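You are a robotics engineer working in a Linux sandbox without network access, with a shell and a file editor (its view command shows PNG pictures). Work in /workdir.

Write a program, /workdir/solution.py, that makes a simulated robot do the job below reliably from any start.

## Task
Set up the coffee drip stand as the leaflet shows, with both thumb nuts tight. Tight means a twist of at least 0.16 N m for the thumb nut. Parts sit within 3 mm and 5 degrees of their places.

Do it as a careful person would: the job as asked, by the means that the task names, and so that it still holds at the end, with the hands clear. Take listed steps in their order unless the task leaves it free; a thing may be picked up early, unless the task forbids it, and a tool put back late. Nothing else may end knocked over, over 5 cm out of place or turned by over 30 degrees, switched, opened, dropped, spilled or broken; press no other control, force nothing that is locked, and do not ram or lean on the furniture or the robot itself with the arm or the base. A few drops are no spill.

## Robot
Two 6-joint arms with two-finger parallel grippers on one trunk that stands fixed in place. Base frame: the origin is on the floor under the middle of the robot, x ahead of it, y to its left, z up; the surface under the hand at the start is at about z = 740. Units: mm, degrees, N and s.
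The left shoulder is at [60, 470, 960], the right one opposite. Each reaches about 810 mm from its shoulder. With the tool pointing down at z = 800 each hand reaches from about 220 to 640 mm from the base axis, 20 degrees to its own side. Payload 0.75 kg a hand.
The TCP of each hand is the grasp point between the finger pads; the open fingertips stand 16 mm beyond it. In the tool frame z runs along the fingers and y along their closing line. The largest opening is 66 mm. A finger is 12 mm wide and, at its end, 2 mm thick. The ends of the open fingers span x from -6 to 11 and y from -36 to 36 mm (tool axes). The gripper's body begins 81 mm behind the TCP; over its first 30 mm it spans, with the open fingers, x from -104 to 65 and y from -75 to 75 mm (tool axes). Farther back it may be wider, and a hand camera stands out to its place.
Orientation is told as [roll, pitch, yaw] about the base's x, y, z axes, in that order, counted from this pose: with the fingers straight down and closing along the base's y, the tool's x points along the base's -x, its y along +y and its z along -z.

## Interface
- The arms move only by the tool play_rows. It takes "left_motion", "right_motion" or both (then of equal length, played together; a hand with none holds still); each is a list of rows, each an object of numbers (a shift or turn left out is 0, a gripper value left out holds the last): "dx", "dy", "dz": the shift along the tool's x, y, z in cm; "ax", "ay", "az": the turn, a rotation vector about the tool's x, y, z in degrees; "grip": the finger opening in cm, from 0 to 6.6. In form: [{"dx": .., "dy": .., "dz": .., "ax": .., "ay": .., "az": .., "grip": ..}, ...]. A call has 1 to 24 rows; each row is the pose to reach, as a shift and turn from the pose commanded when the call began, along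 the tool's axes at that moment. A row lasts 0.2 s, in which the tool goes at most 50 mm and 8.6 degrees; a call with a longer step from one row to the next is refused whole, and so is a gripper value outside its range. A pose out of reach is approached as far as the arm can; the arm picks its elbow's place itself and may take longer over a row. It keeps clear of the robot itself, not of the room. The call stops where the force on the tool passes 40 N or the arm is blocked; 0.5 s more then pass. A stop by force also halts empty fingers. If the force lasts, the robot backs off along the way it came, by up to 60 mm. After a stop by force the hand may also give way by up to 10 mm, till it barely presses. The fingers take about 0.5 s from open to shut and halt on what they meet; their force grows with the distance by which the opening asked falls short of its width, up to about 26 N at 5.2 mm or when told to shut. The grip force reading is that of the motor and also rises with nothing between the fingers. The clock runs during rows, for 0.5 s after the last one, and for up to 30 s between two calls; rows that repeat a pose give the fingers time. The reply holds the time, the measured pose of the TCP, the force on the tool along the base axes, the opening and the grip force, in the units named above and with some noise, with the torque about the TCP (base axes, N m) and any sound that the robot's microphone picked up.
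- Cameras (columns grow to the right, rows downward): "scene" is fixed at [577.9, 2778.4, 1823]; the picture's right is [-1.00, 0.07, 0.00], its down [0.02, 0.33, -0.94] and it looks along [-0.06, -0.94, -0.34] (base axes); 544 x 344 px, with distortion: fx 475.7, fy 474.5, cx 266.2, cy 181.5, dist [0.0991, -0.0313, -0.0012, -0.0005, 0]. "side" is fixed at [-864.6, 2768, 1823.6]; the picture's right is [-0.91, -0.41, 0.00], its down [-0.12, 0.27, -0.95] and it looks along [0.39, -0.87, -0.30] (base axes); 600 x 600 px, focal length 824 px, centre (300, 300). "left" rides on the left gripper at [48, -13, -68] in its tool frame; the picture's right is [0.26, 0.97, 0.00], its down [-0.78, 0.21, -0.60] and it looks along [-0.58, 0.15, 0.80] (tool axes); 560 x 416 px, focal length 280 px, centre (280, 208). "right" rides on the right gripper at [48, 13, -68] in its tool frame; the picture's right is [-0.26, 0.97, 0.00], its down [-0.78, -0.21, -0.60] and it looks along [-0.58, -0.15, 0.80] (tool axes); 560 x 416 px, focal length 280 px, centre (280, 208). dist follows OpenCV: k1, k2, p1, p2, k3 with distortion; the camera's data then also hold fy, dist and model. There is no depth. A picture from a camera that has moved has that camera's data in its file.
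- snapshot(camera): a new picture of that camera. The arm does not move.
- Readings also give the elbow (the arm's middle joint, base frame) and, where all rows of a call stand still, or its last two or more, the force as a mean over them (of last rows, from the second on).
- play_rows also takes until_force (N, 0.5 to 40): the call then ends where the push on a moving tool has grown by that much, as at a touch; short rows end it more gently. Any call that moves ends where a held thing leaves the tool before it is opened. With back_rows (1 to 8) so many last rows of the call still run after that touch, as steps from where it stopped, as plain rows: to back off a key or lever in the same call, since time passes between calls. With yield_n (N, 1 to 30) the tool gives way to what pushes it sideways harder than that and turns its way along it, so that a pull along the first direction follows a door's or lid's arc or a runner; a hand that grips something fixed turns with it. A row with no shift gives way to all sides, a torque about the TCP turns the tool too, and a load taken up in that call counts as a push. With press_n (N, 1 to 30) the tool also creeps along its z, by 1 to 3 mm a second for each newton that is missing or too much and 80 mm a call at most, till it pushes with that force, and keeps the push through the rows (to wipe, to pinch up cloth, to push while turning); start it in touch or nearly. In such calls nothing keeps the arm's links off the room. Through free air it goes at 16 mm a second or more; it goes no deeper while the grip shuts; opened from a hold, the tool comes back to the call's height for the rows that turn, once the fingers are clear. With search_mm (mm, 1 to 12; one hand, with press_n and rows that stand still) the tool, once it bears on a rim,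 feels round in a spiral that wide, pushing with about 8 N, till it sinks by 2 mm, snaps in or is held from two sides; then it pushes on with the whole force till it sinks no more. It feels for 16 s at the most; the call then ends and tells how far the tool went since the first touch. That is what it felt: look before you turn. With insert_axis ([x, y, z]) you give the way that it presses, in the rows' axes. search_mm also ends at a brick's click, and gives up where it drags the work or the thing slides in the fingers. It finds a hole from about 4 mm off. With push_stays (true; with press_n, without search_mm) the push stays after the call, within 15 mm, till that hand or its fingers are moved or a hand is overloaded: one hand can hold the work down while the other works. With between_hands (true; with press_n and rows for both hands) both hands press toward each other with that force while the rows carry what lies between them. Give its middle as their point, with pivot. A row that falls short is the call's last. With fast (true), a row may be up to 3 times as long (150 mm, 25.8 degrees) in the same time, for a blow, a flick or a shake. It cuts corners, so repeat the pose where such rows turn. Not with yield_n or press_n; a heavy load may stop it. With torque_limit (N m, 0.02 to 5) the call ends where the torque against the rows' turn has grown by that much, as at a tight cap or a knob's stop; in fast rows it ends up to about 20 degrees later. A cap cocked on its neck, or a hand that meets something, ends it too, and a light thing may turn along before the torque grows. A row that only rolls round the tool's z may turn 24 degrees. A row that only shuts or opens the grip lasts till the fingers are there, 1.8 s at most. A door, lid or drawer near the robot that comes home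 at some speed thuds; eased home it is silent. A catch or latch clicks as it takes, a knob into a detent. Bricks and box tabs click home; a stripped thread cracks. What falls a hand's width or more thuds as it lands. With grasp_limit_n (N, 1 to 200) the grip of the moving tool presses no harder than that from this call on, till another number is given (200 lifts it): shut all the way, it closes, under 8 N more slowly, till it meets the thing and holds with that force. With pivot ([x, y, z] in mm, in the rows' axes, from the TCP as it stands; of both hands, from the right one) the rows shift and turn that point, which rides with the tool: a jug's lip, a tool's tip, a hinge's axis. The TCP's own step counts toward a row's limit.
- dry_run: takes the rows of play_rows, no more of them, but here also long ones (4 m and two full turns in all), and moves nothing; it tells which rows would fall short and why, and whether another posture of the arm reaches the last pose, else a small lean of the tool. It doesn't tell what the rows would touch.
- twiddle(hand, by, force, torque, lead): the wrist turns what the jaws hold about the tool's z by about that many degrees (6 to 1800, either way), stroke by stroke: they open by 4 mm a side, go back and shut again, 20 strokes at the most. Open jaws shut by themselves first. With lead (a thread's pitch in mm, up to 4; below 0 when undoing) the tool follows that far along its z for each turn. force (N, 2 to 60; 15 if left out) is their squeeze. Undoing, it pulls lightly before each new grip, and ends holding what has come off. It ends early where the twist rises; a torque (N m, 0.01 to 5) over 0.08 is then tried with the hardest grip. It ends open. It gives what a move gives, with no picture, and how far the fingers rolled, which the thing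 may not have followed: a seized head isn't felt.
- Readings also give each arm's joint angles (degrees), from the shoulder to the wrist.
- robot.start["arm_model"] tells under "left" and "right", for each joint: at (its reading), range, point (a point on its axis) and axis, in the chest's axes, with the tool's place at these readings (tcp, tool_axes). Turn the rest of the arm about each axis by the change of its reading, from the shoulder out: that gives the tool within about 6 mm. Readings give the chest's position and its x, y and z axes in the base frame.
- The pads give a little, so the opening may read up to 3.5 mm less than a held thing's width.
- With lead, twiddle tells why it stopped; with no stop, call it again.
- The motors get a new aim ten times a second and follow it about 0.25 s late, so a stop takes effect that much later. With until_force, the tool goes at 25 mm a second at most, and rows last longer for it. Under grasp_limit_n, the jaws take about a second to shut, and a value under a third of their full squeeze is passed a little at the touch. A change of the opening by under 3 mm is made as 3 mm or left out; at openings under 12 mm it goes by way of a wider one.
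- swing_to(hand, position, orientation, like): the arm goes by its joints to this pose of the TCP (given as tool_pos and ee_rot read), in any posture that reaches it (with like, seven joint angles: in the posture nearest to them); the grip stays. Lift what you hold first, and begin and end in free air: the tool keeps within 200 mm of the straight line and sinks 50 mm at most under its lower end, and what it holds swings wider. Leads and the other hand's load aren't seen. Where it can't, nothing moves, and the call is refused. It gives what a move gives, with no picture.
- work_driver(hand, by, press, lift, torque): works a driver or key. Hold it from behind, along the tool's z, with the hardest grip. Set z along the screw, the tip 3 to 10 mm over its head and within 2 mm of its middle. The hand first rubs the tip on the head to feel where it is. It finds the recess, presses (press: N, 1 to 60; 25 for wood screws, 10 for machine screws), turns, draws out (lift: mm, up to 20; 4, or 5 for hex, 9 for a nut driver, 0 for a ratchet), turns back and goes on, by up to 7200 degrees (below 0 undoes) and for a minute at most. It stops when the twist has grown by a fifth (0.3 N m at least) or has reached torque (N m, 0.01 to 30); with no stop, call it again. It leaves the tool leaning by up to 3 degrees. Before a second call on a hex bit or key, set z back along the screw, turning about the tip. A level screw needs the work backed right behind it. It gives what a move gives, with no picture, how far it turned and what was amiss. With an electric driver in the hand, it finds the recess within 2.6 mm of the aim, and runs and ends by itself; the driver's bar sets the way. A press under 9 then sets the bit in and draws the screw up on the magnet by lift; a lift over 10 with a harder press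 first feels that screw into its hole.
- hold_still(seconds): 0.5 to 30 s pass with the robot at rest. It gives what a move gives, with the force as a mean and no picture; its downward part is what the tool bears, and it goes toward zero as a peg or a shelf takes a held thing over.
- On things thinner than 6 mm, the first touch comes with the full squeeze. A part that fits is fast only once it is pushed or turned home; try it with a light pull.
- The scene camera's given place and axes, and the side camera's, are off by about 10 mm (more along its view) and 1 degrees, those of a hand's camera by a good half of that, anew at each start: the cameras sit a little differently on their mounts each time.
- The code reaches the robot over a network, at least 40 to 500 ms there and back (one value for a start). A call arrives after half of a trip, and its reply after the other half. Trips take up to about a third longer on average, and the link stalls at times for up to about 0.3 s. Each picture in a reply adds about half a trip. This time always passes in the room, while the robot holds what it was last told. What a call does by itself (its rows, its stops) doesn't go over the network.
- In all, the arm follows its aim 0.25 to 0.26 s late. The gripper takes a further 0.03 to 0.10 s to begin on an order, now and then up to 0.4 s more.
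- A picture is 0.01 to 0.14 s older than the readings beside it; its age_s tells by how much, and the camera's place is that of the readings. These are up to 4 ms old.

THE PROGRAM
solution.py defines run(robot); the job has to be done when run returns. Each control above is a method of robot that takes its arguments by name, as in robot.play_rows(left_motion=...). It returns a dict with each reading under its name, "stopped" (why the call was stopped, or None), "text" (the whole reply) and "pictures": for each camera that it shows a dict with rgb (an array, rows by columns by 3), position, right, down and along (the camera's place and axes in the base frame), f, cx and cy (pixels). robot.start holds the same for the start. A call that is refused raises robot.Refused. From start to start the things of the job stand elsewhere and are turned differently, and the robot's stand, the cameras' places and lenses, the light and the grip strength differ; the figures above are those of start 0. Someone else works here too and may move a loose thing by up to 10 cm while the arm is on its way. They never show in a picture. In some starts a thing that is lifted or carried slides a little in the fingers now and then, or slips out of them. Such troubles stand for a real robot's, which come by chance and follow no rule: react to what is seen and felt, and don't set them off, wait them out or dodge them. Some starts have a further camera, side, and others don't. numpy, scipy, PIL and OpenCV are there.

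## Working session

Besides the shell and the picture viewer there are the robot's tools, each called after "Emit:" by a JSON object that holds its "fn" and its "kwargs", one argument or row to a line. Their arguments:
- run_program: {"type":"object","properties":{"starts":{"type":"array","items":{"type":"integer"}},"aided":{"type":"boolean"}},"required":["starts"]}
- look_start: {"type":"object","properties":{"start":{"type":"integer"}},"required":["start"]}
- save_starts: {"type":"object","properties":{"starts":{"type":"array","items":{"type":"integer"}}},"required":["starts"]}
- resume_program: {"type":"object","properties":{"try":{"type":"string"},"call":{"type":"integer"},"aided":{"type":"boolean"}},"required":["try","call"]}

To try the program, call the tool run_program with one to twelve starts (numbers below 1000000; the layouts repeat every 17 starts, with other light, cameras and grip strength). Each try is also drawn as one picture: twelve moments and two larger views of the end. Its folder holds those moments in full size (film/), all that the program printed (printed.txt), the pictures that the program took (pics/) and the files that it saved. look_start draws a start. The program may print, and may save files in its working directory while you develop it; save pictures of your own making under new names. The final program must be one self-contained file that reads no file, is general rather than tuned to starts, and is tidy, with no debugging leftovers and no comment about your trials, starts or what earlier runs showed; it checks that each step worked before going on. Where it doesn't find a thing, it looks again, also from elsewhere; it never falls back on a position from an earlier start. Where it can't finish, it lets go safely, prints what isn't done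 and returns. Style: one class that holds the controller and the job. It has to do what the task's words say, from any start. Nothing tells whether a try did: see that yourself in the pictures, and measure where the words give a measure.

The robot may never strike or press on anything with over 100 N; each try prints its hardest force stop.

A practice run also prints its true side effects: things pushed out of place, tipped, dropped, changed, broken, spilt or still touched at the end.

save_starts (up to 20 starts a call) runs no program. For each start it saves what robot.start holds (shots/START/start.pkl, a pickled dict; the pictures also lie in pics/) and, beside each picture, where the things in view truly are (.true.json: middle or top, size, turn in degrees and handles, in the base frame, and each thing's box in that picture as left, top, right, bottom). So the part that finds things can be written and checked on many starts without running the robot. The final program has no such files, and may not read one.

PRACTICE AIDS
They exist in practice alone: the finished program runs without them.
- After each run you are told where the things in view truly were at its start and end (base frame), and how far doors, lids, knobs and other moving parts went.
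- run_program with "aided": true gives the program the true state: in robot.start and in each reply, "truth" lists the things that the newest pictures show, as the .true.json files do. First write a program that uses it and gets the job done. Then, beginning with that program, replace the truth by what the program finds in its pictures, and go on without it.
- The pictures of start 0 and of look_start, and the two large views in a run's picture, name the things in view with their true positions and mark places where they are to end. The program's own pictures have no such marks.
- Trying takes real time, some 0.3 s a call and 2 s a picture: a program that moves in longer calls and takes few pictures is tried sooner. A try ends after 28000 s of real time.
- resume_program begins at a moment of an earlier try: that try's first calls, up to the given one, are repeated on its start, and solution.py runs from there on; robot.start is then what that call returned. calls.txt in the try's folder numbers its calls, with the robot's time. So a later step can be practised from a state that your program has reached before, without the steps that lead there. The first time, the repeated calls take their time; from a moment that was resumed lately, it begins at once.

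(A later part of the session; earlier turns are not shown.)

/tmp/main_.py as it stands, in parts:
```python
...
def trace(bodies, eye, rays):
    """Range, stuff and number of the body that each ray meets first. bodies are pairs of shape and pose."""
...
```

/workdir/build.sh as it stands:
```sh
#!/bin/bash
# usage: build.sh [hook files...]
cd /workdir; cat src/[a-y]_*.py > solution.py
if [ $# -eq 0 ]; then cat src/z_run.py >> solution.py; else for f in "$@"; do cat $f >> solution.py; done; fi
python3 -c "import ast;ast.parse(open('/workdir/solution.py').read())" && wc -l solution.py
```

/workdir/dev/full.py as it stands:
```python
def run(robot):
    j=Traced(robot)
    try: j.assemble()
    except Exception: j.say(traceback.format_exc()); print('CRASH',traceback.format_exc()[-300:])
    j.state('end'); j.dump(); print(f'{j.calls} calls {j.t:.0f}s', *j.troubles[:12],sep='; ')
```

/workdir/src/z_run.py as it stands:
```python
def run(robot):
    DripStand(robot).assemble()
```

Emit:
{"fn": "run_program", "kwargs": {
  "starts": [37,34,39,41],
  "aided": true
}}

```text
start 37: the program ran to its end; ended at 926 s after 526 calls; force stops 0; side effects: none; picture: runs/017_start37/film.png
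truly, at the start (base frame, mm): drip pan middle [532.0, 305.0, 757.0], turned -90.0 degrees; drip grid middle [538.0, -275.0, 766.0], turned -90.0 degrees; stand bridge middle [318.0, 15.0, 762.0], turned -90.0 degrees; coffee brush middle [320.0, -360.0, 787.0], turned -90.0 degrees; coffee beaker middle [422.0, 230.0, 785.0], turned -90.0 degrees; filter cup middle [430.0, -195.0, 777.0], turned -90.0 degrees; press disc middle [340.0, -190.0, 767.0], turned -90.0 degrees; filter lid middle [288.0, -271.0, 761.0], turned -55.0 degrees; stand post middle [380.0, 415.0, 825.0], turned -90.0 degrees; coffee beaker middle [422.0, 320.0, 785.0], turned -90.0 degrees; filter cup middle [430.0, -283.0, 777.0], turned -90.0 degrees; press disc middle [383.0, -404.0, 767.0], turned -161.0 degrees; filter lid middle [299.0, 422.0, 761.0], turned -107.0 degrees; stand post middle [445.0, 415.0, 825.0], turned -90.0 degrees; thumb nut middle [282.0, 283.0, 755.0], turned 145.0 degrees; thumb nut middle [305.0, 226.0, 755.0], turned 39.0 degrees
truly, at the end (base frame, mm): drip pan middle [461.0, 15.0, 775.0], turned -90.0 degrees; drip grid middle [461.0, 15.0, 788.0], turned -90.0 degrees; stand bridge middle [461.0, 16.0, 902.0], turned -90.0 degrees; coffee brush middle [320.0, -360.0, 787.0], turned -90.0 degrees; coffee beaker middle [460.0, -37.0, 821.0], turned -60.0 degrees; filter cup middle [430.0, -195.0, 777.0], turned -90.0 degrees; press disc middle [378.0, -226.0, 767.0], turned -92.0 degrees; filter lid middle [288.0, -271.0, 761.0], turned -55.0 degrees; stand post middle [460.0, 145.0, 843.0], turned -3.0 degrees; coffee beaker middle [462.0, 67.0, 821.0], turned -165.0 degrees; filter cup middle [430.0, -283.0, 777.0], turned -90.0 degrees; press disc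 middle [383.0, -404.0, 767.0], turned -161.0 degrees; filter lid middle [299.0, 422.0, 761.0], turned -107.0 degrees; stand post middle [460.0, -115.0, 843.0], turned 90.0 degrees; thumb nut middle [460.0, 145.0, 915.0], turned 143.0 degrees; thumb nut middle [460.0, -115.0, 922.0], turned -65.0 degrees
Not done: nut, cup, disc, lid, brush. The reason: the nut sits askew.
526 calls 926s; 420:the nut sits askew; 444:the nut sits askew; 472:the nut sits askew; 499:the nut sits askew; 521:the nut sits askew

start 34: the program ran to its end; ended at 998 s after 559 calls; force stops 0; side effects: none; picture: runs/017_start34/film.png
truly, at the start (base frame, mm): drip pan middle [574.0, 412.0, 757.0], turned 91.0 degrees; drip grid middle [538.0, -275.0, 766.0], turned -90.0 degrees; stand bridge middle [326.0, 74.0, 762.0], turned -96.0 degrees; coffee brush middle [320.0, -360.0, 787.0], turned -90.0 degrees; coffee beaker middle [422.0, 230.0, 785.0], turned -90.0 degrees; filter cup middle [418.0, -177.0, 777.0], turned 87.0 degrees; press disc middle [417.0, -398.0, 767.0], turned -103.0 degrees; filter lid middle [320.0, -220.0, 761.0], turned 55.0 degrees; stand post middle [380.0, 415.0, 825.0], turned -90.0 degrees; coffee beaker middle [536.0, 224.0, 785.0], turned 86.0 degrees; filter cup middle [430.0, -283.0, 777.0], turned -90.0 degrees; press disc middle [293.0, -428.0, 764.0], turned -179.0 degrees; filter lid middle [316.0, 340.0, 761.0], turned -166.0 degrees; stand post middle [445.0, 415.0, 825.0], turned -90.0 degrees; thumb nut middle [309.0, 427.0, 755.0], turned -130.0 degrees; thumb nut middle [436.0, 374.0, 755.0], turned 176.0 degrees
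truly, at the end (base frame, mm): drip pan middle [460.0, 15.0, 775.0], turned -90.0 degrees; drip grid middle [460.0, 16.0, 788.0], turned -90.0 degrees; stand bridge middle [461.0, 14.0, 902.0], turned -90.0 degrees; coffee brush middle [320.0, -360.0, 787.0], turned -90.0 degrees; coffee beaker middle [461.0, 68.0, 821.0], turned 0.0 degrees; filter cup middle [418.0, -177.0, 777.0], turned 87.0 degrees; press disc middle [417.0, -398.0, 767.0], turned -103.0 degrees; filter lid middle [320.0, -220.0, 761.0], turned 55.0 degrees; stand post middle [460.0, 145.0, 843.0], turned -3.0 degrees; coffee beaker middle [461.0, -37.0, 821.0], turned 131.0 degrees; filter cup middle [430.0, -283.0, 777.0], turned -90.0 degrees; press disc middle [293.0, -429.0, 764.0], turned -179.0 degrees; filter lid middle [316.0, 340.0, 761.0], turned -166.0 degrees; stand post middle [460.0, -116.0, 843.0], turned 0.0 degrees; thumb nut middle [460.0, 145.0, 915.0], turned -160.0 degrees
Not done: nut, cup, disc, lid, brush. The reason: the nut sits askew.
559 calls 998s; 85:the grid is not where it was; 195:the post cannot be seated as it is held; 457:the nut sits askew; 482:the nut sits askew; 506:the nut sits askew; 529:the nut sits askew; 554:the nut sits askew

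start 39: the program ran to its end; ended at 2193 s after 1120 calls; force stops 0; side effects: none; picture: runs/017_start39/film.png
truly, at the start (base frame, mm): drip pan middle [652.0, 353.0, 756.0], turned -50.0 degrees; drip grid middle [645.0, -381.0, 762.0], turned -176.0 degrees; stand bridge middle [355.0, -53.0, 762.0], turned 87.0 degrees; coffee brush middle [370.0, -410.0, 787.0], turned -90.0 degrees; coffee beaker middle [556.0, 178.0, 785.0], turned -159.0 degrees; filter cup middle [584.0, -280.0, 777.0], turned 139.0 degrees; press disc middle [322.0, -251.0, 767.0], turned -77.0 degrees; filter lid middle [358.0, -340.0, 761.0], turned 59.0 degrees; stand post middle [430.0, 365.0, 825.0], turned -90.0 degrees; coffee beaker middle [343.0, 390.0, 785.0], turned 119.0 degrees; filter cup middle [480.0, -333.0, 777.0], turned -90.0 degrees; press disc middle [432.0, -454.0, 767.0], turned -126.0 degrees; filter lid middle [378.0, 300.0, 761.0], turned -90.0 degrees; stand post middle [495.0, 365.0, 825.0], turned -90.0 degrees; thumb nut middle [339.0, 174.0, 755.0], turned 33.0 degrees; thumb nut middle [311.0, 316.0, 749.0], turned 64.0 degrees
truly, at the end (base frame, mm): drip pan middle [511.0, -35.0, 775.0], turned -90.0 degrees; drip grid middle [511.0, -35.0, 788.0], turned -90.0 degrees; stand bridge middle [510.0, -35.0, 902.0], turned 90.0 degrees; coffee brush middle [370.0, -410.0, 787.0], turned -90.0 degrees; coffee beaker middle [513.0, -88.0, 821.0], turned -99.0 degrees; filter cup middle [510.0, 17.0, 921.0], turned 123.0 degrees; press disc middle [322.0, -251.0, 767.0], turned -77.0 degrees; filter lid middle [358.0, -340.0, 761.0], turned 59.0 degrees; stand post middle [510.0, 96.0, 843.0], turned -2.0 degrees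; coffee beaker middle [511.0, 16.0, 821.0], turned 119.0 degrees; filter cup middle [509.0, -86.0, 921.0], turned 29.0 degrees; press disc middle [432.0, -454.0, 767.0], turned -126.0 degrees; filter lid middle [378.0, 300.0, 761.0], turned -90.0 degrees; stand post middle [510.0, -165.0, 843.0], turned -2.0 degrees; thumb nut middle [510.0, -165.0, 915.0], turned -166.0 degrees; thumb nut middle [510.0, 96.0, 915.0], turned 32.0 degrees
Not done: cup, disc, lid, brush. The reason: the cup sits askew.
1120 calls 2193s; 73:the pan cannot be seated as it is held; 140:the right arm was stopped: stopped in row 8 (right hand): the held thing left the tool; the commanded pose is now the measured one; 185:the grid sits askew; 453:the nut is not where it was; 758:the cup sits askew; 831:the cup sits askew; 870:the cup sits askew; 908:the cup sits askew; 950:the cup sits askew; 982:the cup sits askew; 1013:the cup sits askew; 1043:the cup sits askew

start 41: the program ran to its end; ended at 1961 s after 1014 calls; force stops 0; side effects: none; picture: runs/017_start41/film.png
truly, at the start (base frame, mm): drip pan middle [634.0, 381.0, 757.0], turned 124.0 degrees; drip grid middle [588.0, -325.0, 766.0], turned -90.0 degrees; stand bridge middle [368.0, -35.0, 762.0], turned -90.0 degrees; coffee brush middle [370.0, -410.0, 787.0], turned -90.0 degrees; coffee beaker middle [549.0, 174.0, 785.0], turned -100.0 degrees; filter cup middle [418.0, -242.0, 777.0], turned -135.0 degrees; press disc middle [335.0, -250.0, 767.0], turned 79.0 degrees; filter lid middle [390.0, -325.0, 761.0], turned -90.0 degrees; stand post middle [430.0, 365.0, 825.0], turned -90.0 degrees; coffee beaker middle [450.0, 289.0, 785.0], turned -176.0 degrees; filter cup middle [483.0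, -348.0, 777.0], turned -102.0 degrees; press disc middle [379.0, -472.0, 766.0], turned -124.0 degrees; filter lid middle [340.0, 409.0, 758.0], turned -147.0 degrees; stand post middle [495.0, 365.0, 825.0], turned -90.0 degrees; thumb nut middle [321.0, 188.0, 755.0], turned 50.0 degrees; thumb nut middle [363.0, 315.0, 755.0], turned -71.0 degrees
truly, at the end (base frame, mm): drip pan middle [511.0, -34.0, 775.0], turned 90.0 degrees; drip grid middle [511.0, -34.0, 788.0], turned -90.0 degrees; stand bridge middle [510.0, -35.0, 902.0], turned -90.0 degrees; coffee brush middle [511.0, -36.0, 917.0], turned -75.0 degrees; coffee beaker middle [512.0, -86.0, 821.0], turned -42.0 degrees; filter cup middle [510.0, 16.0, 921.0], turned 177.0 degrees; press disc middle [509.0, -88.0, 930.0], turned 152.0 degrees; filter lid middle [510.0, -88.0, 957.0], turned -15.0 degrees; stand post middle [510.0, 95.0, 843.0], turned -2.0 degrees; coffee beaker middle [511.0, 17.0, 821.0], turned 78.0 degrees; filter cup middle [510.0, -88.0, 921.0], turned 3.0 degrees; press disc middle [510.0, 16.0, 930.0], turned 11.0 degrees; filter lid middle [510.0, 16.0, 957.0], turned 78.0 degrees; stand post middle [510.0, -165.0, 843.0], turned -2.0 degrees; thumb nut middle [510.0, -165.0, 915.0], turned -156.0 degrees; thumb nut middle [510.0, 95.0, 915.0], turned 71.0 degrees
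1014 calls 1961s; 315:the grip on the nut is blocked; 581:the cup sits askew; 615:the cup sits askew; 656:the cup sits askew; 721:the cup sits askew; 756:the cup sits askew; 789:the cup sits askew; 815:the cup sits askew
```

```bash
cd /workdir && for s in 37 34 39 41; do tail -1 runs/017_start$s/log.txt; ls -la --time-style=full-iso runs/017_start$s/log.txt runs/017_start$s/before_pan.pkl; done; sed -n '/STATE nut/,$p' runs/017_start37/log.txt | cut -c1-190 | head -150
```

```text
 526   926 cpu 58 wall 1393
-rw-r--r-- 1 agent agent 234040 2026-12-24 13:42:22.054440172 +0000 runs/017_start37/before_pan.pkl
-rw-r--r-- 1 agent agent  23762 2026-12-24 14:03:53.389486655 +0000 runs/017_start37/log.txt
 559   998 cpu 62 wall 1462
-rw-r--r-- 1 agent agent 234040 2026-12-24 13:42:24.592745144 +0000 runs/017_start34/before_pan.pkl
-rw-r--r-- 1 agent agent  25684 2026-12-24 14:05:03.298489925 +0000 runs/017_start34/log.txt
1120  2193 cpu 143 wall 3430
-rw-r--r-- 1 agent agent 234040 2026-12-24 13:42:30.367528100 +0000 runs/017_start39/before_pan.pkl
-rw-r--r-- 1 agent agent  49715 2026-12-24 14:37:52.794561908 +0000 runs/017_start39/log.txt
1014  1961 cpu 129 wall 2976
-rw-r--r-- 1 agent agent 234040 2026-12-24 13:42:23.048629536 +0000 runs/017_start41/before_pan.pkl
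-rw-r--r-- 1 agent agent  47632 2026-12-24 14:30:14.458562456 +0000 runs/017_start41/log.txt
 274   480 STATE nut
 274   480 cpu 45 wall 665
 274   480   plan cpu 0.8
 274   480 TAKE nut left cost 3.2 at [309.1 227.3 747.8] tilt 0 grip [ 0.8 -0.8 12.8] lean 45 heading 45
 279   495   look l base:0.56 ?nut:0.75 
 280   498   settle 1 [ 0.4 -0.6  1.4]
 282   499   look l ?nut:0.82 
 286   504   settle 4 [ 0.6 -1.1  0.9]
 287   505   grip 0 -> 26.8 f33.2 moved [-0.1  0.1 -0. ]
 288   507 PUT nut left [ 465.8 -112.5  914.6] 
 290   508   look l *nut:0.64 | hand nut [-0.1 -0.8  0.1  0.  -0.1 -0. ] | off [-156.3  338.9 -151.1] tilt 0.2 sd 1.08
 293   518   settle 1 [-0.5  0.1 -1.6]
 295   519   look l post:0.50 *nut:0.53 | hand nut [-0.1 -0.9  0.1  0.2 -0.1 -0.2] | off [-0.9 -0.7 19.3] tilt 0.3 sd 0.99
 295   519   vantage 0.99->0.60 cpu 1.2 [ 458.8 -171.2 1038.8]
 298   526   look r base:0.71 post:0.53 *nut:0.71 | hand nut [-0.1 -1.   0.1  0.1 -0.2 -0.2] | off [-0.8  0.3 18.7] tilt 0.4 sd 0.61
 298   526   vantage 0.61->0.50 cpu 1.3 [ 495.2 -164.5  975.6]
 301   532   settle 3 [ 0.7 -0.1  0.4]
 302   534   rub 0 [ 0.1  0.   2.7 -0.2 -0.  -0.2] F [-3.4, 3.7, -1.7] | off [ 0.1 -0.1  0.2] tilt 0.2 sd 0.61
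 303   535   grip 35 -> 34.8 f0.1 moved [ 0.5 -0.6  0.8]
 306   538   look l ?nut:0.75 
 306   538   end off [ 0.1 -0.3 -0.2] tilt 0.0
 306   538   plan cpu 0.4
 306   538 TAKE nut left cost 0.0 at [285.6 284.1 747.8] tilt 0 grip [ 0.4  0.  10.4] lean 7 heading -90
 310   550   look l ?nut:0.55 
 311   552   settle 1 [-1.2  1.2  0.1]
 313   553   look l ?nut:0.63 
 314   555   settle 1 [-0.1 -0.6  0. ]
 315   556   grip 0 -> 26.8 f32.9 moved [0.8 0.5 0.3]
 316   558 PUT nut left [463.7 146.9 914.5] 
 318   559   look l *nut:0.40 | hand nut [0. 0. 0. 0. 0. 0.] | off [-177.3  136.2 -149.6] tilt 0.6 sd 1.83
 321   568   settle 1 [-0.6  0.8  0.3]
 323   569   look l base:0.68 *nut:0.48 | hand nut [ 0.1  0.7  0.3  0.1 -1.   0. ] | off [-0.6  0.9 20.3] tilt 1.1 sd 0.90
 323   569   vantage 0.90->0.66 cpu 0.5 [382.   98.6 996.9]
 326   577   look r post:0.38 *nut:0.51 | hand nut [ 0.3  0.6 -0.1  0.1 -0.9  0. ] | off [-0.3  0.7 21.8] tilt 1.0 sd 0.72
 326   577   vantage 0.72->0.61 cpu 0.5 [387.7  93.8 990.6]
 330   583   settle 4 [-0.5  0.5  0.2]
 331   585   rub 0 [ 0.9  0.1  1.9 -0.2 -0.2  0.1] F [4.0, -3.3, 4.6] | off [ 1.   0.1 -0.6] tilt 0.3 sd 0.72
 332   586   grip 35 -> 34.8 f0.1 moved [-0.2  0.1 -0.9]
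 335   589   look l base:0.78 ?nut:0.56 
 337   590   look r ?nut:0.67 
 337   590   end off [ 0.   0.1 -0.2] tilt 0.0
 341   599   look l base:0.83 ?nut:0.58 
 342   601   settle 1 [-0.9 -0.5  1.6]
 344   602   look l base:0.85 ?nut:0.74 
 345   604   settle 1 [ 0.3  0.4 -0.3]
 345   604   settle 0 [ 0.3  0.4 -0.3]
 346   605   grip 0 -> 26.4 f32.8 moved [-0.2 -0.1  0. ]
 348   611   grip 40 -> 39.2 f0.0 moved [-0.8  0.3  0.8]
 349   616   STROKE 150.0 (False,) [0.1 0.  5.8]
 349   616   settle 0 [-0.7 -0.1 -2.2]
 350   617   grip 0 -> 26.4 f32.6 moved [-0.1  0.3  0.2]
 352   623   grip 40 -> 39.2 f0.1 moved [-0.4  0.3  0.1]
 353   628   STROKE 149.0 (False,) [0.1 0.  5.4]
 353   628   settle 0 [-0.1 -0.4  0.9]
 354   630   grip 0 -> 26.4 f32.8 moved [0.1 0.  0.2]
 356   637   grip 40 -> 39.2 f0.0 moved [-0.  0. -0.]
 357   642   STROKE 150.0 (False,) [0.1 0.  5. ]
 357   642   settle 0 [ 0.7 -0.6 -1.4]
 358   643   grip 0 -> 26.4 f32.7 moved [-0.2  0.2  0.3]
 360   650   grip 40 -> 39.2 f0.0 moved [-0.1  0.1  0.2]
 361   655   STROKE 150.0 (False,) [0.1 0.  4.6]
 361   655   settle 0 [-0.6  0.5  1.6]
 362   656   grip 0 -> 26.4 f32.9 moved [-0.  -0.   0.3]
 364   662   grip 40 -> 39.2 f0.1 moved [-0.2  0.4 -0.9]
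 365   667   STROKE 150.0 (False,) [0.1 0.  4.2]
 365   667   settle 0 [ 0.1 -0.5  1.4]
 366   668   grip 0 -> 26.4 f32.7 moved [-0.5  0.4  1. ]
 368   674   grip 40 -> 39.2 f0.0 moved [0.2 0.5 0.3]
 369   679   STROKE 150.0 (False,) [0.1 0.  3.8]
 369   679   settle 0 [ 0.2 -0.3 -0.9]
 370   680   grip 0 -> 26.4 f33.2 moved [ 0.2  0.2 -0. ]
 372   686   grip 40 -> 39.2 f0.1 moved [-0.1  0.1  0.2]
 373   691   STROKE 149.0 (False,) [0.1 0.  3.4]
 373   691   settle 0 [-0.1  0.9  1.9]
 374   692   grip 0 -> 26.4 f32.9 moved [-0.2 -0.2  0.2]
 376   698   grip 40 -> 39.2 f0.0 moved [-0.2  0.1 -0.5]
 377   704   STROKE 150.0 (False,) [0.1 0.  2.9]
 377   704   settle 0 [-0.3 -0.   1. ]
 378   704   grip 0 -> 26.4 f32.9 moved [ 0.2 -0.1  0.1]
 380   710   grip 40 -> 39.2 f0.2 moved [ 0.1  0.  -0. ]
 381   716   STROKE 150.0 (False,) [0.1 0.  2.5]
 381   716   settle 0 [-0.1  0.2  0.5]
 382   717   grip 0 -> 26.4 f32.7 moved [ 0.  -0.1  0.1]
 384   723   grip 40 -> 39.2 f0.0 moved [ 0.  -0.   0.1]
 385   728   STROKE 150.0 (False,) [0.1 0.  2.1]
 385   728   settle 0 [ 0.8 -0.6 -1.6]
 386   729   grip 0 -> 26.4 f33.2 moved [-0.4 -0.   0.1]
 388   735   grip 40 -> 39.2 f0.0 moved [ 0.2 -0.   1.7]
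 389   741   STROKE 150.0 (False,) [0.1 0.  1.7]
 389   741   settle 0 [-0.6 -0.7  1.2]
 390   742   grip 0 -> 26.4 f32.9 moved [-0.4  0.4  0.3]
 392   748   grip 40 -> 39.2 f0.1 moved [ 0.1 -0.   0.1]
 393   753   STROKE 150.0 (False,) [0.1 0.  1.3]
 393   753   settle 0 [-0.7  0.3  0.8]
 394   754   grip 0 -> 26.4 f33.0 moved [ 0.  -0.1  0.5]
 396   760   grip 40 -> 39.2 f0.1 moved [0.8 0.1 3.1]
 397   765   STROKE 150.0 (False,) [0.1 0.  0.9]
 397   765   settle 0 [-0.   0.7  0.4]
 398   766   grip 0 -> 26.4 f33.2 moved [ 0.  -0.1  0.1]
 400   772   grip 40 -> 39.2 f0.1 moved [ 0.1 -0.1  0.2]
 401   778   STROKE 150.0 (False,) [0.1 0.  0.4]
 401   778   settle 0 [ 0.7 -0.5  1.5]
 402   779   grip 0 -> 26.4 f32.8 moved [ 0.2 -0.   0. ]
 404   785   grip 40 -> 39.2 f0.1 moved [0.4 0.4 0.2]
 405   790   STROKE 149.0 (False,) [0.1 0.  0. ]
 405   790   settle 0 [ 0.1 -0.6  0.5]
 406   791   grip 0 -> 26.4 f32.8 moved [0.1 0.1 0.2]
 407   793   STOP stopped in row 6 (left hand): the torque grew by the amount asked; the commanded pose is now the measured one | t: 793.0 left_tool_pos: [461.7, 144.9, 927.7] left_ee_rot: [
 409   795   grip 40 -> 39.2 f0.1 moved [ 0.2 -0.1  0.6]
 410   797   STROKE 35.0 (True,) [0.1 0.  0. ]
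 412   800   settle 2 [1.2 0.  1.2]
 413   801   grip 0 -> 26.4 f33.4 moved [0.  0.1 0.2]
 414   802   STOP stopped in row 3 (left hand): the torque grew by the amount asked; the commanded pose is now the measured one | t: 801.8 left_tool_pos: [462.5, 145.4, 928.4] left_ee_rot: [
 416   804   grip 40 -> 39.2 f0.0 moved [ 0.1 -0.1  0.5]
 417   805   STROKE 7.0 (True,) [0.1 0.  0. ]
 420   808   FOLLOWED nut 0.49 [-0.1 -2.3 -3.2 -5.2  7.  -0. ]
 420   808   look l base:0.31 ?nut:0.72 
 420   808 SETBACK RuntimeError('the nut sits askew')
 421   810   grip 49 -> 49.2 f0.1 moved [0.1 0.  0.2]
 422   810   grip 66 -> 65.6 f0.0 moved [0. 0. 0.]
 425   813   look l base:0.28 ?nut:0.64 
 426   815   settle 1 [ 0.4 -0.1  1.3]
 428   816   look l base:0.38 ?nut:0.71 
 430   819   settle 2 [ 0.4 -0.7 -0. ]
 430   819   settle 0 [ 0.2 -0.7 -0. ]
 431   820   grip 0 -> 26.4 f33.0 moved [0.3 1.1 1.2]
 432   822   STOP stopped in row 4 (left hand): the torque grew by the amount asked; the commanded pose is now the measured one | t: 821.7 left_tool_pos: [459.8, 144.9, 925.0] left_ee_rot: [
 434   824   grip 40 -> 39.2 f0.0 moved [ 0.3 -0.1  0.7]
 435   825   STROKE 10.0 (True,) [-0.  -2.3 -2.9]
 436   826   settle 1 [1.3 0.7 0. ]
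 437   827   grip 0 -> 26.4 f33.2 moved [ 0.9  0.6 -0.3]
 438   829   STOP stopped in row 3 (left hand): the torque grew by the amount asked; the commanded pose is now the measured one | t: 828.8 left_tool_pos: [462.0, 145.4, 923.4] left_ee_rot: [
 440   831   grip 40 -> 39.2 f0.1 moved [ 1.2 -1.   1. ]
 441   832   STROKE 8.0 (True,) [-0.  -2.3 -2.9]
 444   835   look l base:0.29 ?nut:0.63 
 444   835 SETBACK RuntimeError('the nut sits askew')
 445   837   grip 49 -> 49.2 f0.0 moved [ 0.  -0.  -0.2]
 446   837   grip 66 -> 65.6 f0.0 moved [0. 0. 0.]
 449   840   look l base:0.27 ?nut:0.58 
 450   842   settle 1 [-0.8  1.2  0.7]
 452   843   look l base:0.50 ?nut:0.76 
 455   848   settle 3 [-0.2 -0.  -1.3]
 455   848   settle 0 [-0.2 -0.1 -1.3]
 456   849   grip 0 -> 26.4 f33.2 moved [0.1 0.5 0.3]
 457   850   STOP stopped in row 3 (left hand): the torque grew by the amount asked; the commanded pose is now the measured one | t: 849.8 left_tool_pos: [461.5, 144.9, 923.2] left_ee_rot: [
 459   852   grip 40 -> 39.2 f0.0 moved [ 1.  -1.   2.4]
 460   853   STROKE 7.0 (True,) [-0.  -2.2 -2.8]
 462   856   settle 2 [ 0.3 -0.4  1. ]
 463   857   grip 0 -> 26.4 f32.1 moved [ 0.5  1.  -0. ]
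 464   858   STOP stopped in row 4 (left hand): the torque grew by the amount asked; the commanded pose is now the measured one | t: 858.1 left_tool_pos: [460.3, 144.8, 925.0] left_ee_rot: [
```

View /workdir/runs/017_start41/film.png

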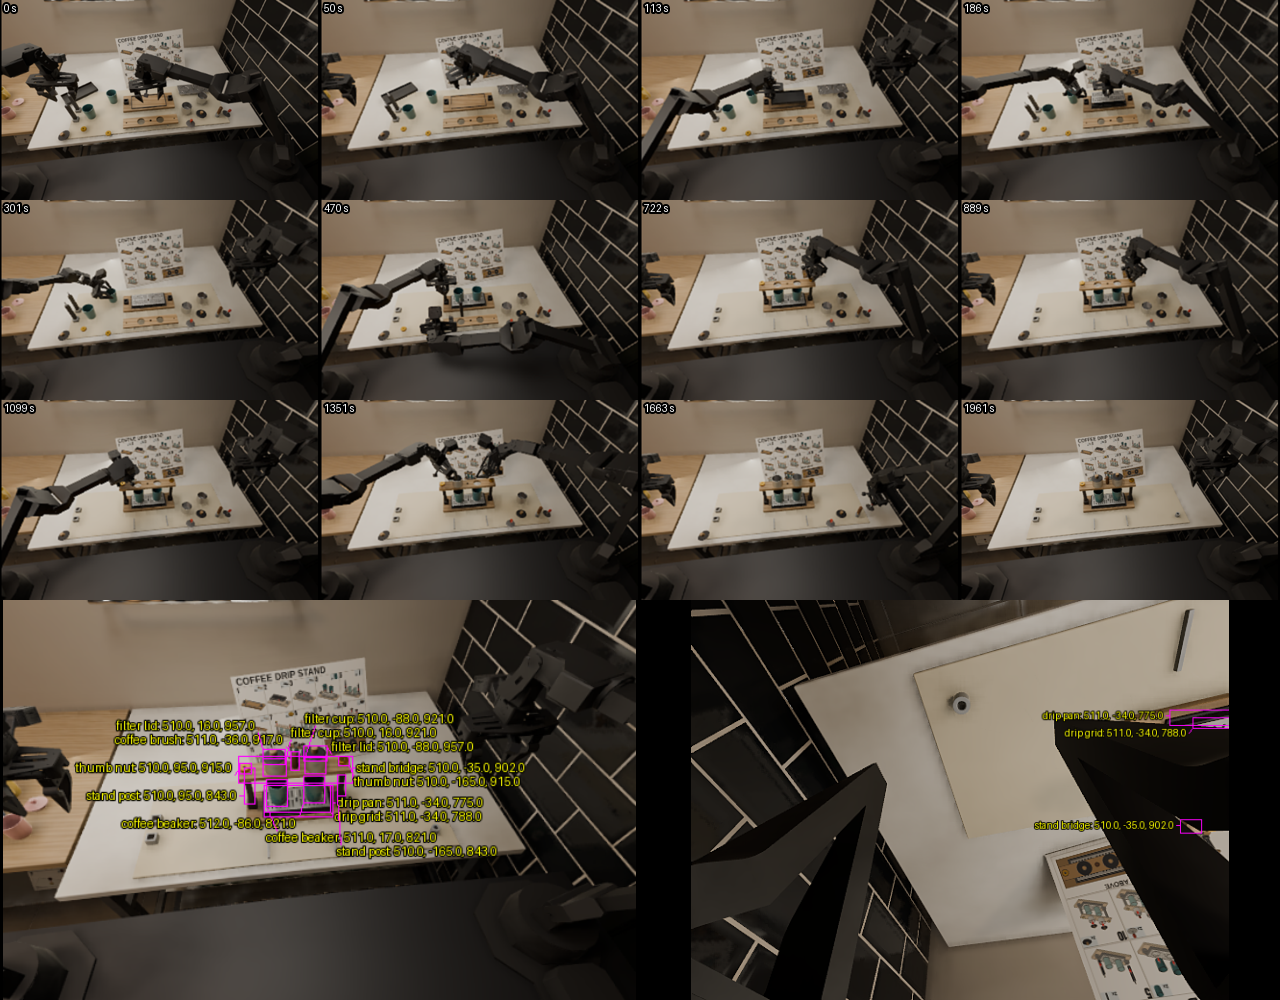

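```bash
cd /workdir
awk '$1>=45 && $1<=260' runs/017_start39/log.txt | grep -v -e settle -e vantage -e cpu | cut -c1-175
```

```text
  45    79   look r base:0.78 
  46    83   adopt bridge 0.67 [350.8 -51.6 755.9] tilt 0
  46    83   adopt pan 0.90 [647.8 356.5 744.7] tilt 3
  46    83   adopt grid 0.77 [ 641.2 -378.7  744.1] tilt 3
  46    83   adopt lid 0.89 [ 355.2 -338.7  747.9] tilt 0
  46    83   adopt lid 0.75 [372.2 302.2 747.9] tilt 0
  46    83   adopt beaker 0.66 [336.9 393.8 745.9] tilt 1
  46    83   adopt beaker 0.61 [551.3 180.1 747.7] tilt 0
  46    83   adopt post 0.59 [424.1 366.9 747.8] tilt 0
  46    83   adopt post 0.58 [488.8 366.8 748.2] tilt 0
  46    83   adopt brush 0.69 [ 367.4 -408.6  748. ] tilt 0
  46    83   adopt disc 0.84 [ 319.1 -249.6  747.2] tilt 0
  46    83   adopt disc 0.77 [ 430.1 -452.6  748. ] tilt 0
  46    83   adopt cup 0.57 [ 580.7 -278.1  748. ] tilt 0
  46    83   adopt cup 0.55 [ 477.3 -331.3  747.8] tilt 0
  46    83   adopt nut 0.82 [333.3 176.  748. ] tilt 0
  46    83   adopt nut 0.65 [307.  315.2 742.9] tilt 15
  46    83 STATE pan
  46    83 TAKE pan left cost 0.4 at [647.4 356.6 745.7] tilt 3 grip [-43.6  -0.5  14.7] lean 20 heading -49
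  49   102   look l ?pan:0.60 
  52   106   look l ?pan:0.56 
  57   114   grip 0 -> 2.3 f29.6 moved [ 0.1 -0.   0.2]
  58   115 PUT pan left [505.5 -33.  766.1] 
  60   116   look l *pan:0.41 | hand pan [-0.1  0.5  0.   0.8 -0.8 -0.5] | off [138.3 388.4 -13. ] tilt 4.6 sd 1.87
  65   127   FOLLOWED pan 0.27 [ 1.7 -0.5 -0.7  0.2  1.1 -0.4]
  65   127   look l base:0.45 *pan:0.63 | hand pan [-0.7  2.2  0.9  2.1 -0.4 -0.7] | off [ 3.3 -0.7 19.4] tilt 1.4 sd 1.54
  68   135   look r base:0.64 *pan:0.55 | hand pan [-0.7  1.  -0.3  2.5 -0.3 -0.6] | off [ 2.   0.1 20.1] tilt 1.6 sd 0.55
  72   146   look r base:0.70 *pan:0.43 | hand pan [-0.5  0.9 -0.5  2.6 -0.2 -0.7] | off [ 2.2  0.3 19.7] tilt 1.8 sd 0.43
  73   148   end off [ 2.5 -0.  21.7] tilt 1.8
  73   148 SETBACK RuntimeError('the pan cannot be seated as it is held')
  73   148 PUT pan left [428.4 206.2 748. ] STAGED
  75   149   look l base:0.34 *pan:0.68 | hand pan [-0.3  1.7 -0.1  2.7 -0.1 -1. ] | off [  80.3 -239.3   39.8] tilt 2.0 sd 2.66
  80   162   look l base:0.53 *pan:0.48 | hand pan [-0.2  1.8 -0.   2.7 -0.2 -1. ] | off [ 1.6 -1.2 13.6] tilt 0.1 sd 1.97
  81   165   rub 0 [ 0.  -0.5  3.1 -0.1 -0.1  0.4] F [-3.8, 5.1, 4.8] | off [ 0.2 -0.2  0.7] tilt 0.1 sd 1.97
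  82   166   grip 13 -> 13.3 f0.1 moved [-0.1 -0.5  0.2]
  83   168   end off [ 0.1 -0.8  0. ] tilt 0.0
  84   169   grip 66 -> 66.0 f0.1 moved [ 0.   0.1 -0. ]
  84   169 TAKE pan left cost 0.5 at [428.3 204.9 748. ] tilt 0 grip [-43.6  -0.5  14.7] lean 23 heading -114
  87   172   look l base:0.50 ?pan:0.54 
  90   176   look l base:0.64 ?pan:0.30 
  94   182   grip 0 -> 2.3 f29.9 moved [-0.1 -0.2  0.3]
  95   184 PUT pan left [505.1 -34.  766.1] 
  97   185   look l base:0.55 *pan:0.60 | hand pan [-0.4  0.6 -0.6 -0.9 -0.6  0.5] | off [-78.4 241.9  -5.1] tilt 0.5 sd 1.81
 102   196   FOLLOWED pan 0.27 [-2.9  0.4  0.8  0.1 -0.9  0.4]
 102   196   look l base:0.36 *pan:0.61 | hand pan [-0.5 -2.5 -1.8 -1.5 -0.2  0.4] | off [-3.   1.2 20.3] tilt 0.7 sd 1.72
 105   204   FOLLOWED pan 0.39 [ 5.  -2.7  3.2 -1.4  1.7 -0.5]
 105   204   look r base:0.54 *pan:0.64 | hand pan [-4.3  2.5 -3.8  0.3 -1.6  0.2] | off [ 1.5 -2.2 22.8] tilt 1.6 sd 0.67
 108   211   look r base:0.60 *pan:0.68 | hand pan [-1.5  1.6 -1.2  0.5 -0.2  0.2] | off [ 0.4 -0.6 18.7] tilt 1.5 sd 0.38
 113   219   rub 0 [ 2.8 -2.4 10.6 -0.6 -0.4 -0. ] F [-9.2, 9.7, -0.1] | off [ 2.9 -2.7  8.4] tilt 0.7 sd 0.39
 114   224   rub 1.5 [ 1.5 -0.3  2.8 -0.3  0.  -0. ] F [-10.4, 10.2, 0.3] | off [ 1.5 -0.4  0.3] tilt 0.3 sd 0.46
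 119   231   grip 13 -> 13.0 f0.1 moved [4.1 2.3 1.4]
 122   235   FOLLOWED pan 0.17 [-10.    2.2   2.4  -0.1  -4.8  -0.2]
 122   235   look l base:0.56 ?pan:0.58 
 124   237   FOLLOWED pan 0.21 [ 5.1 -2.6 -2.2  0.1  5.1 -0.2]
 124   237   look r base:0.65 ?pan:0.85 
 124   237   end off [ 1.   0.1 -0.1] tilt 0.1
 124   237 STATE grid
 124   237 TAKE grid right cost 4.4 at [ 640.9 -378.3  744.3] tilt 3 grip [ 0.   2.  24.5] lean 20 heading 4
 128   249   look r ?grid:0.72 
 131   253   look r ?grid:0.74 
 135   259   grip 0 -> 31.2 f29.8 moved [ 0.1 -0.1  0.1]
 136   261 PUT grid right [505.8 -32.5 769.4] 
 138   263   look r *grid:0.74 | hand grid [-0.2  0.4 -0.2  0.3  0.  -0.1] | off [ 133.8 -345.8   -4.1] tilt 3.1 sd 1.06
 139   266   STOP stopped in row 8 (right hand): the held thing left the tool; the commanded pose is now the measured one | t: 266.3 left_tool_pos: [306.9, 392.0, 1061.9] left
 140   267   end off [  77.5 -315.9   82. ] tilt 4.1
 140   267 SETBACK RuntimeError('the right arm was stopped: stopped in row 8 (right hand): the held thing left the tool; the commanded pose is now the measured one')
 141   268   grip 66 -> 66.0 f0.1 moved [0. 0. 0.]
 141   268   FORGET grid
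 142   269   grip 13 -> 13.0 f0.2 moved [ 0.5 -0.2  0.5]
 145   274   look r  
 148   278   look r base:0.65 
 148   278   adopt grid 0.77 [ 588.3 -376.   747.3] tilt 2
 148   278 TAKE grid right cost 0.3 at [ 588.3 -376.   747.3] tilt 2 grip [ 2.   0.  24.5] lean 23 heading -77
 151   284   look r ?grid:0.80 
 154   288   look r ?grid:0.80 
 156   292   grip 0 -> 5.2 f30.0 moved [ 0.5 -0.5  0.4]
 157   294 PUT grid right [505.6 -32.6 769.5] 
 159   295   look r *grid:0.83 | hand grid [-0.3 -0.4  0.2  0.1  0.1 -0. ] | off [  81.2 -344.1   -4.7] tilt 2.8 sd 0.89
 163   304   FOLLOWED grid 0.34 [ 0.2 -0.1 -3.5 -0.2 -0.3  0. ]
 163   304   look r base:0.59 pan:0.31 *grid:0.73 | hand grid [ 0.9 -0.5  3.5  0.3 -0.2 -0.1] | off [-0.5 -1.2 21.8] tilt 0.4 sd 0.77
 166   312   look l base:0.62 pan:0.27 *grid:0.58 | hand grid [ 0.9 -0.5  3.5  0.4 -0.2 -0.2] | off [-0.4 -0.9 22.3] tilt 0.5 sd 0.56
 170   324   look l base:0.75 pan:0.50 *grid:0.54 | hand grid [ 0.9 -0.5  3.5  0.4 -0.2 -0.2] | off [-0.1 -0.9 22.3] tilt 0.5 sd 0.42
 175   332   rub 0 [-0.6  0.1 -3.  -0.3  0.1  0.2] F [-0.4, -1.3, -3.0] | off [-0.7 -0.1  3.2] tilt 0.3 sd 0.42
 176   334   rub 0 [ 0.4  1.2  4.6 -0.1 -0.1 -0. ] F [-9.4, -10.1, -1.9] | off [0.4 1.1 2.1] tilt 0.1 sd 0.42
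 177   339   rub 1.5 [ 0.7  1.2  3.1 -0.2 -0.1 -0. ] F [-2.3, -3.3, 0.8] | off [0.8 1.1 0.6] tilt 0.2 sd 0.49
 182   346   grip 13 -> 13.3 f0.1 moved [-0.3  0.1  0.8]
 185   349   look r base:0.63 pan:0.44 ?grid:0.75 
 185   349   end off [1.4 3.  2.8] tilt 0.1
 185   349 SETBACK RuntimeError('the grid sits askew')
 186   351   grip 66 -> 66.0 f0.1 moved [ 0.  -0.   0.1]
 187   352   grip 23 -> 23.4 f0.0 moved [-0.1  0.3  0.2]
 187   352 TAKE grid right cost 0.3 at [506.9 -29.  772.2] tilt 0 grip [ 2.   0.  24.5] lean 23 heading 0
 191   360   look r base:0.55 ?grid:0.75 
 195   365   look r base:0.45 ?grid:0.79 
 198   370   grip 0 -> 5.2 f29.9 moved [0.3 0.2 0.1]
 199   372 PUT grid right [505.4 -31.9 769.4] 
 201   374   look r base:0.47 pan:0.17 *grid:0.76 | hand grid [-0.1  0.9 -0.1  0.   0.   0.1] | off [ 0.9  3.  20.6] tilt 0.3 sd 0.70
 204   377   look r base:0.55 pan:0.11 *grid:0.76 | hand grid [-0.1  0.9 -0.1  0.   0.   0.1] | off [-1.  -0.7 27.6] tilt 0.2 sd 0.58
 208   388   look l base:0.56 pan:0.54 *grid:0.59 | hand grid [-0.1  0.9 -0.1  0.   0.1  0.1] | off [ 0.1  0.4 30.5] tilt 0.2 sd 0.41
 212   402   look l base:0.79 pan:0.50 *grid:0.64 | hand grid [-0.1  0.9 -0.1  0.   0.1  0.1] | off [ 0.4  0.8 31.6] tilt 0.2 sd 0.33
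 214   406   rub 0 [-0.3 -1.1 -0.9 -0.1  0.1  0.1] F [-1.7, -2.1, -2.3] | off [-0.3 -1.1  5.3] tilt 0.1 sd 0.33
 215   408   rub 0 [ 1.6  1.   7.3  0.4 -0.4  0.1] F [-4.0, -4.0, -0.8] | off [1.9 1.3 4.8] tilt 0.6 sd 0.33
 216   413   rub 1.5 [ 2.2  0.8  4.9  0.3 -0.5  0.2] F [2.1, 3.2, 1.2] | off [3.1 1.  2.4] tilt 0.6 sd 0.41
 217   418   rub 3.0 [ 0.3  0.8  5.   0.3 -0.6  0.3] F [-4.1, -5.1, 0.1] | off [2.4 1.  2.5] tilt 0.7 sd 0.63
 218   423   rub 4.5 [-0.   1.2  3.1  0.3 -0.3  0.1] F [6.4, 8.6, 4.6] | off [1.3 1.4 0.6] tilt 0.4 sd 0.96
 222   429   grip 13 -> 13.3 f0.1 moved [0. 0. 0.]
 225   432   look r base:0.56 pan:0.73 ?grid:0.78 
 225   432   end off [-0.  -0.2  0.6] tilt 0.1
 225   432 STATE beaker
 225   432 TAKE beaker left cost 1.3 at [549.9 181.  747.2] tilt 1 grip [ 6.   0.  52.7] lean 45 heading -90
 229   444   look l base:0.49 ?beak:0.55 
 232   448   look l base:0.50 ?beak:0.71 
 237   456   grip 0 -> 53.8 f30.1 moved [-0.  -0.3  0.1]
 238   458 PUT beaker left [505.3 -84.6 784. ] 
 240   459   look l base:0.47 *beak:0.62 | hand beaker [ 0.4  0.4  0.  -1.  -1.5  1. ] | off [ 41.8 267.8 -27.2] tilt 0.2 sd 0.80
 245   471   look l base:0.56 *beak:0.66 grid:0.85 | hand beaker [ 0.4  0.3 -0.4 -0.8 -1.4  0.9] | off [ 1.  -0.4 23.7] tilt 0.6 sd 0.54
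 249   478   rub 0 [ 1.   0.2  1.9 -0.4 -0.3 -0.4] F [4.4, -6.1, -1.0] | off [ 1.3 -0.1 -0.6] tilt 0.5 sd 0.54
 254   485   grip 62 -> 61.6 f0.1 moved [-0.2 -1.2 -3.3]
 257   488   look l base:0.72 ?beak:0.52 grid:0.75 
 259   490   look r base:0.58 grid:0.75 
 259   490   end off [ 0.4 -0.6 -0.7] tilt 0.6
 259   490 TAKE beaker left cost 0.4 at [335.4 394.6 745.8] tilt 1 grip [ 3.4  0.9 50.8] lean 23 heading -75
```

```bash
cd /workdir && python3 dev/show.py 017_start39 60 65 68 102 105 122 -n 3
```

```text
(no output)
```

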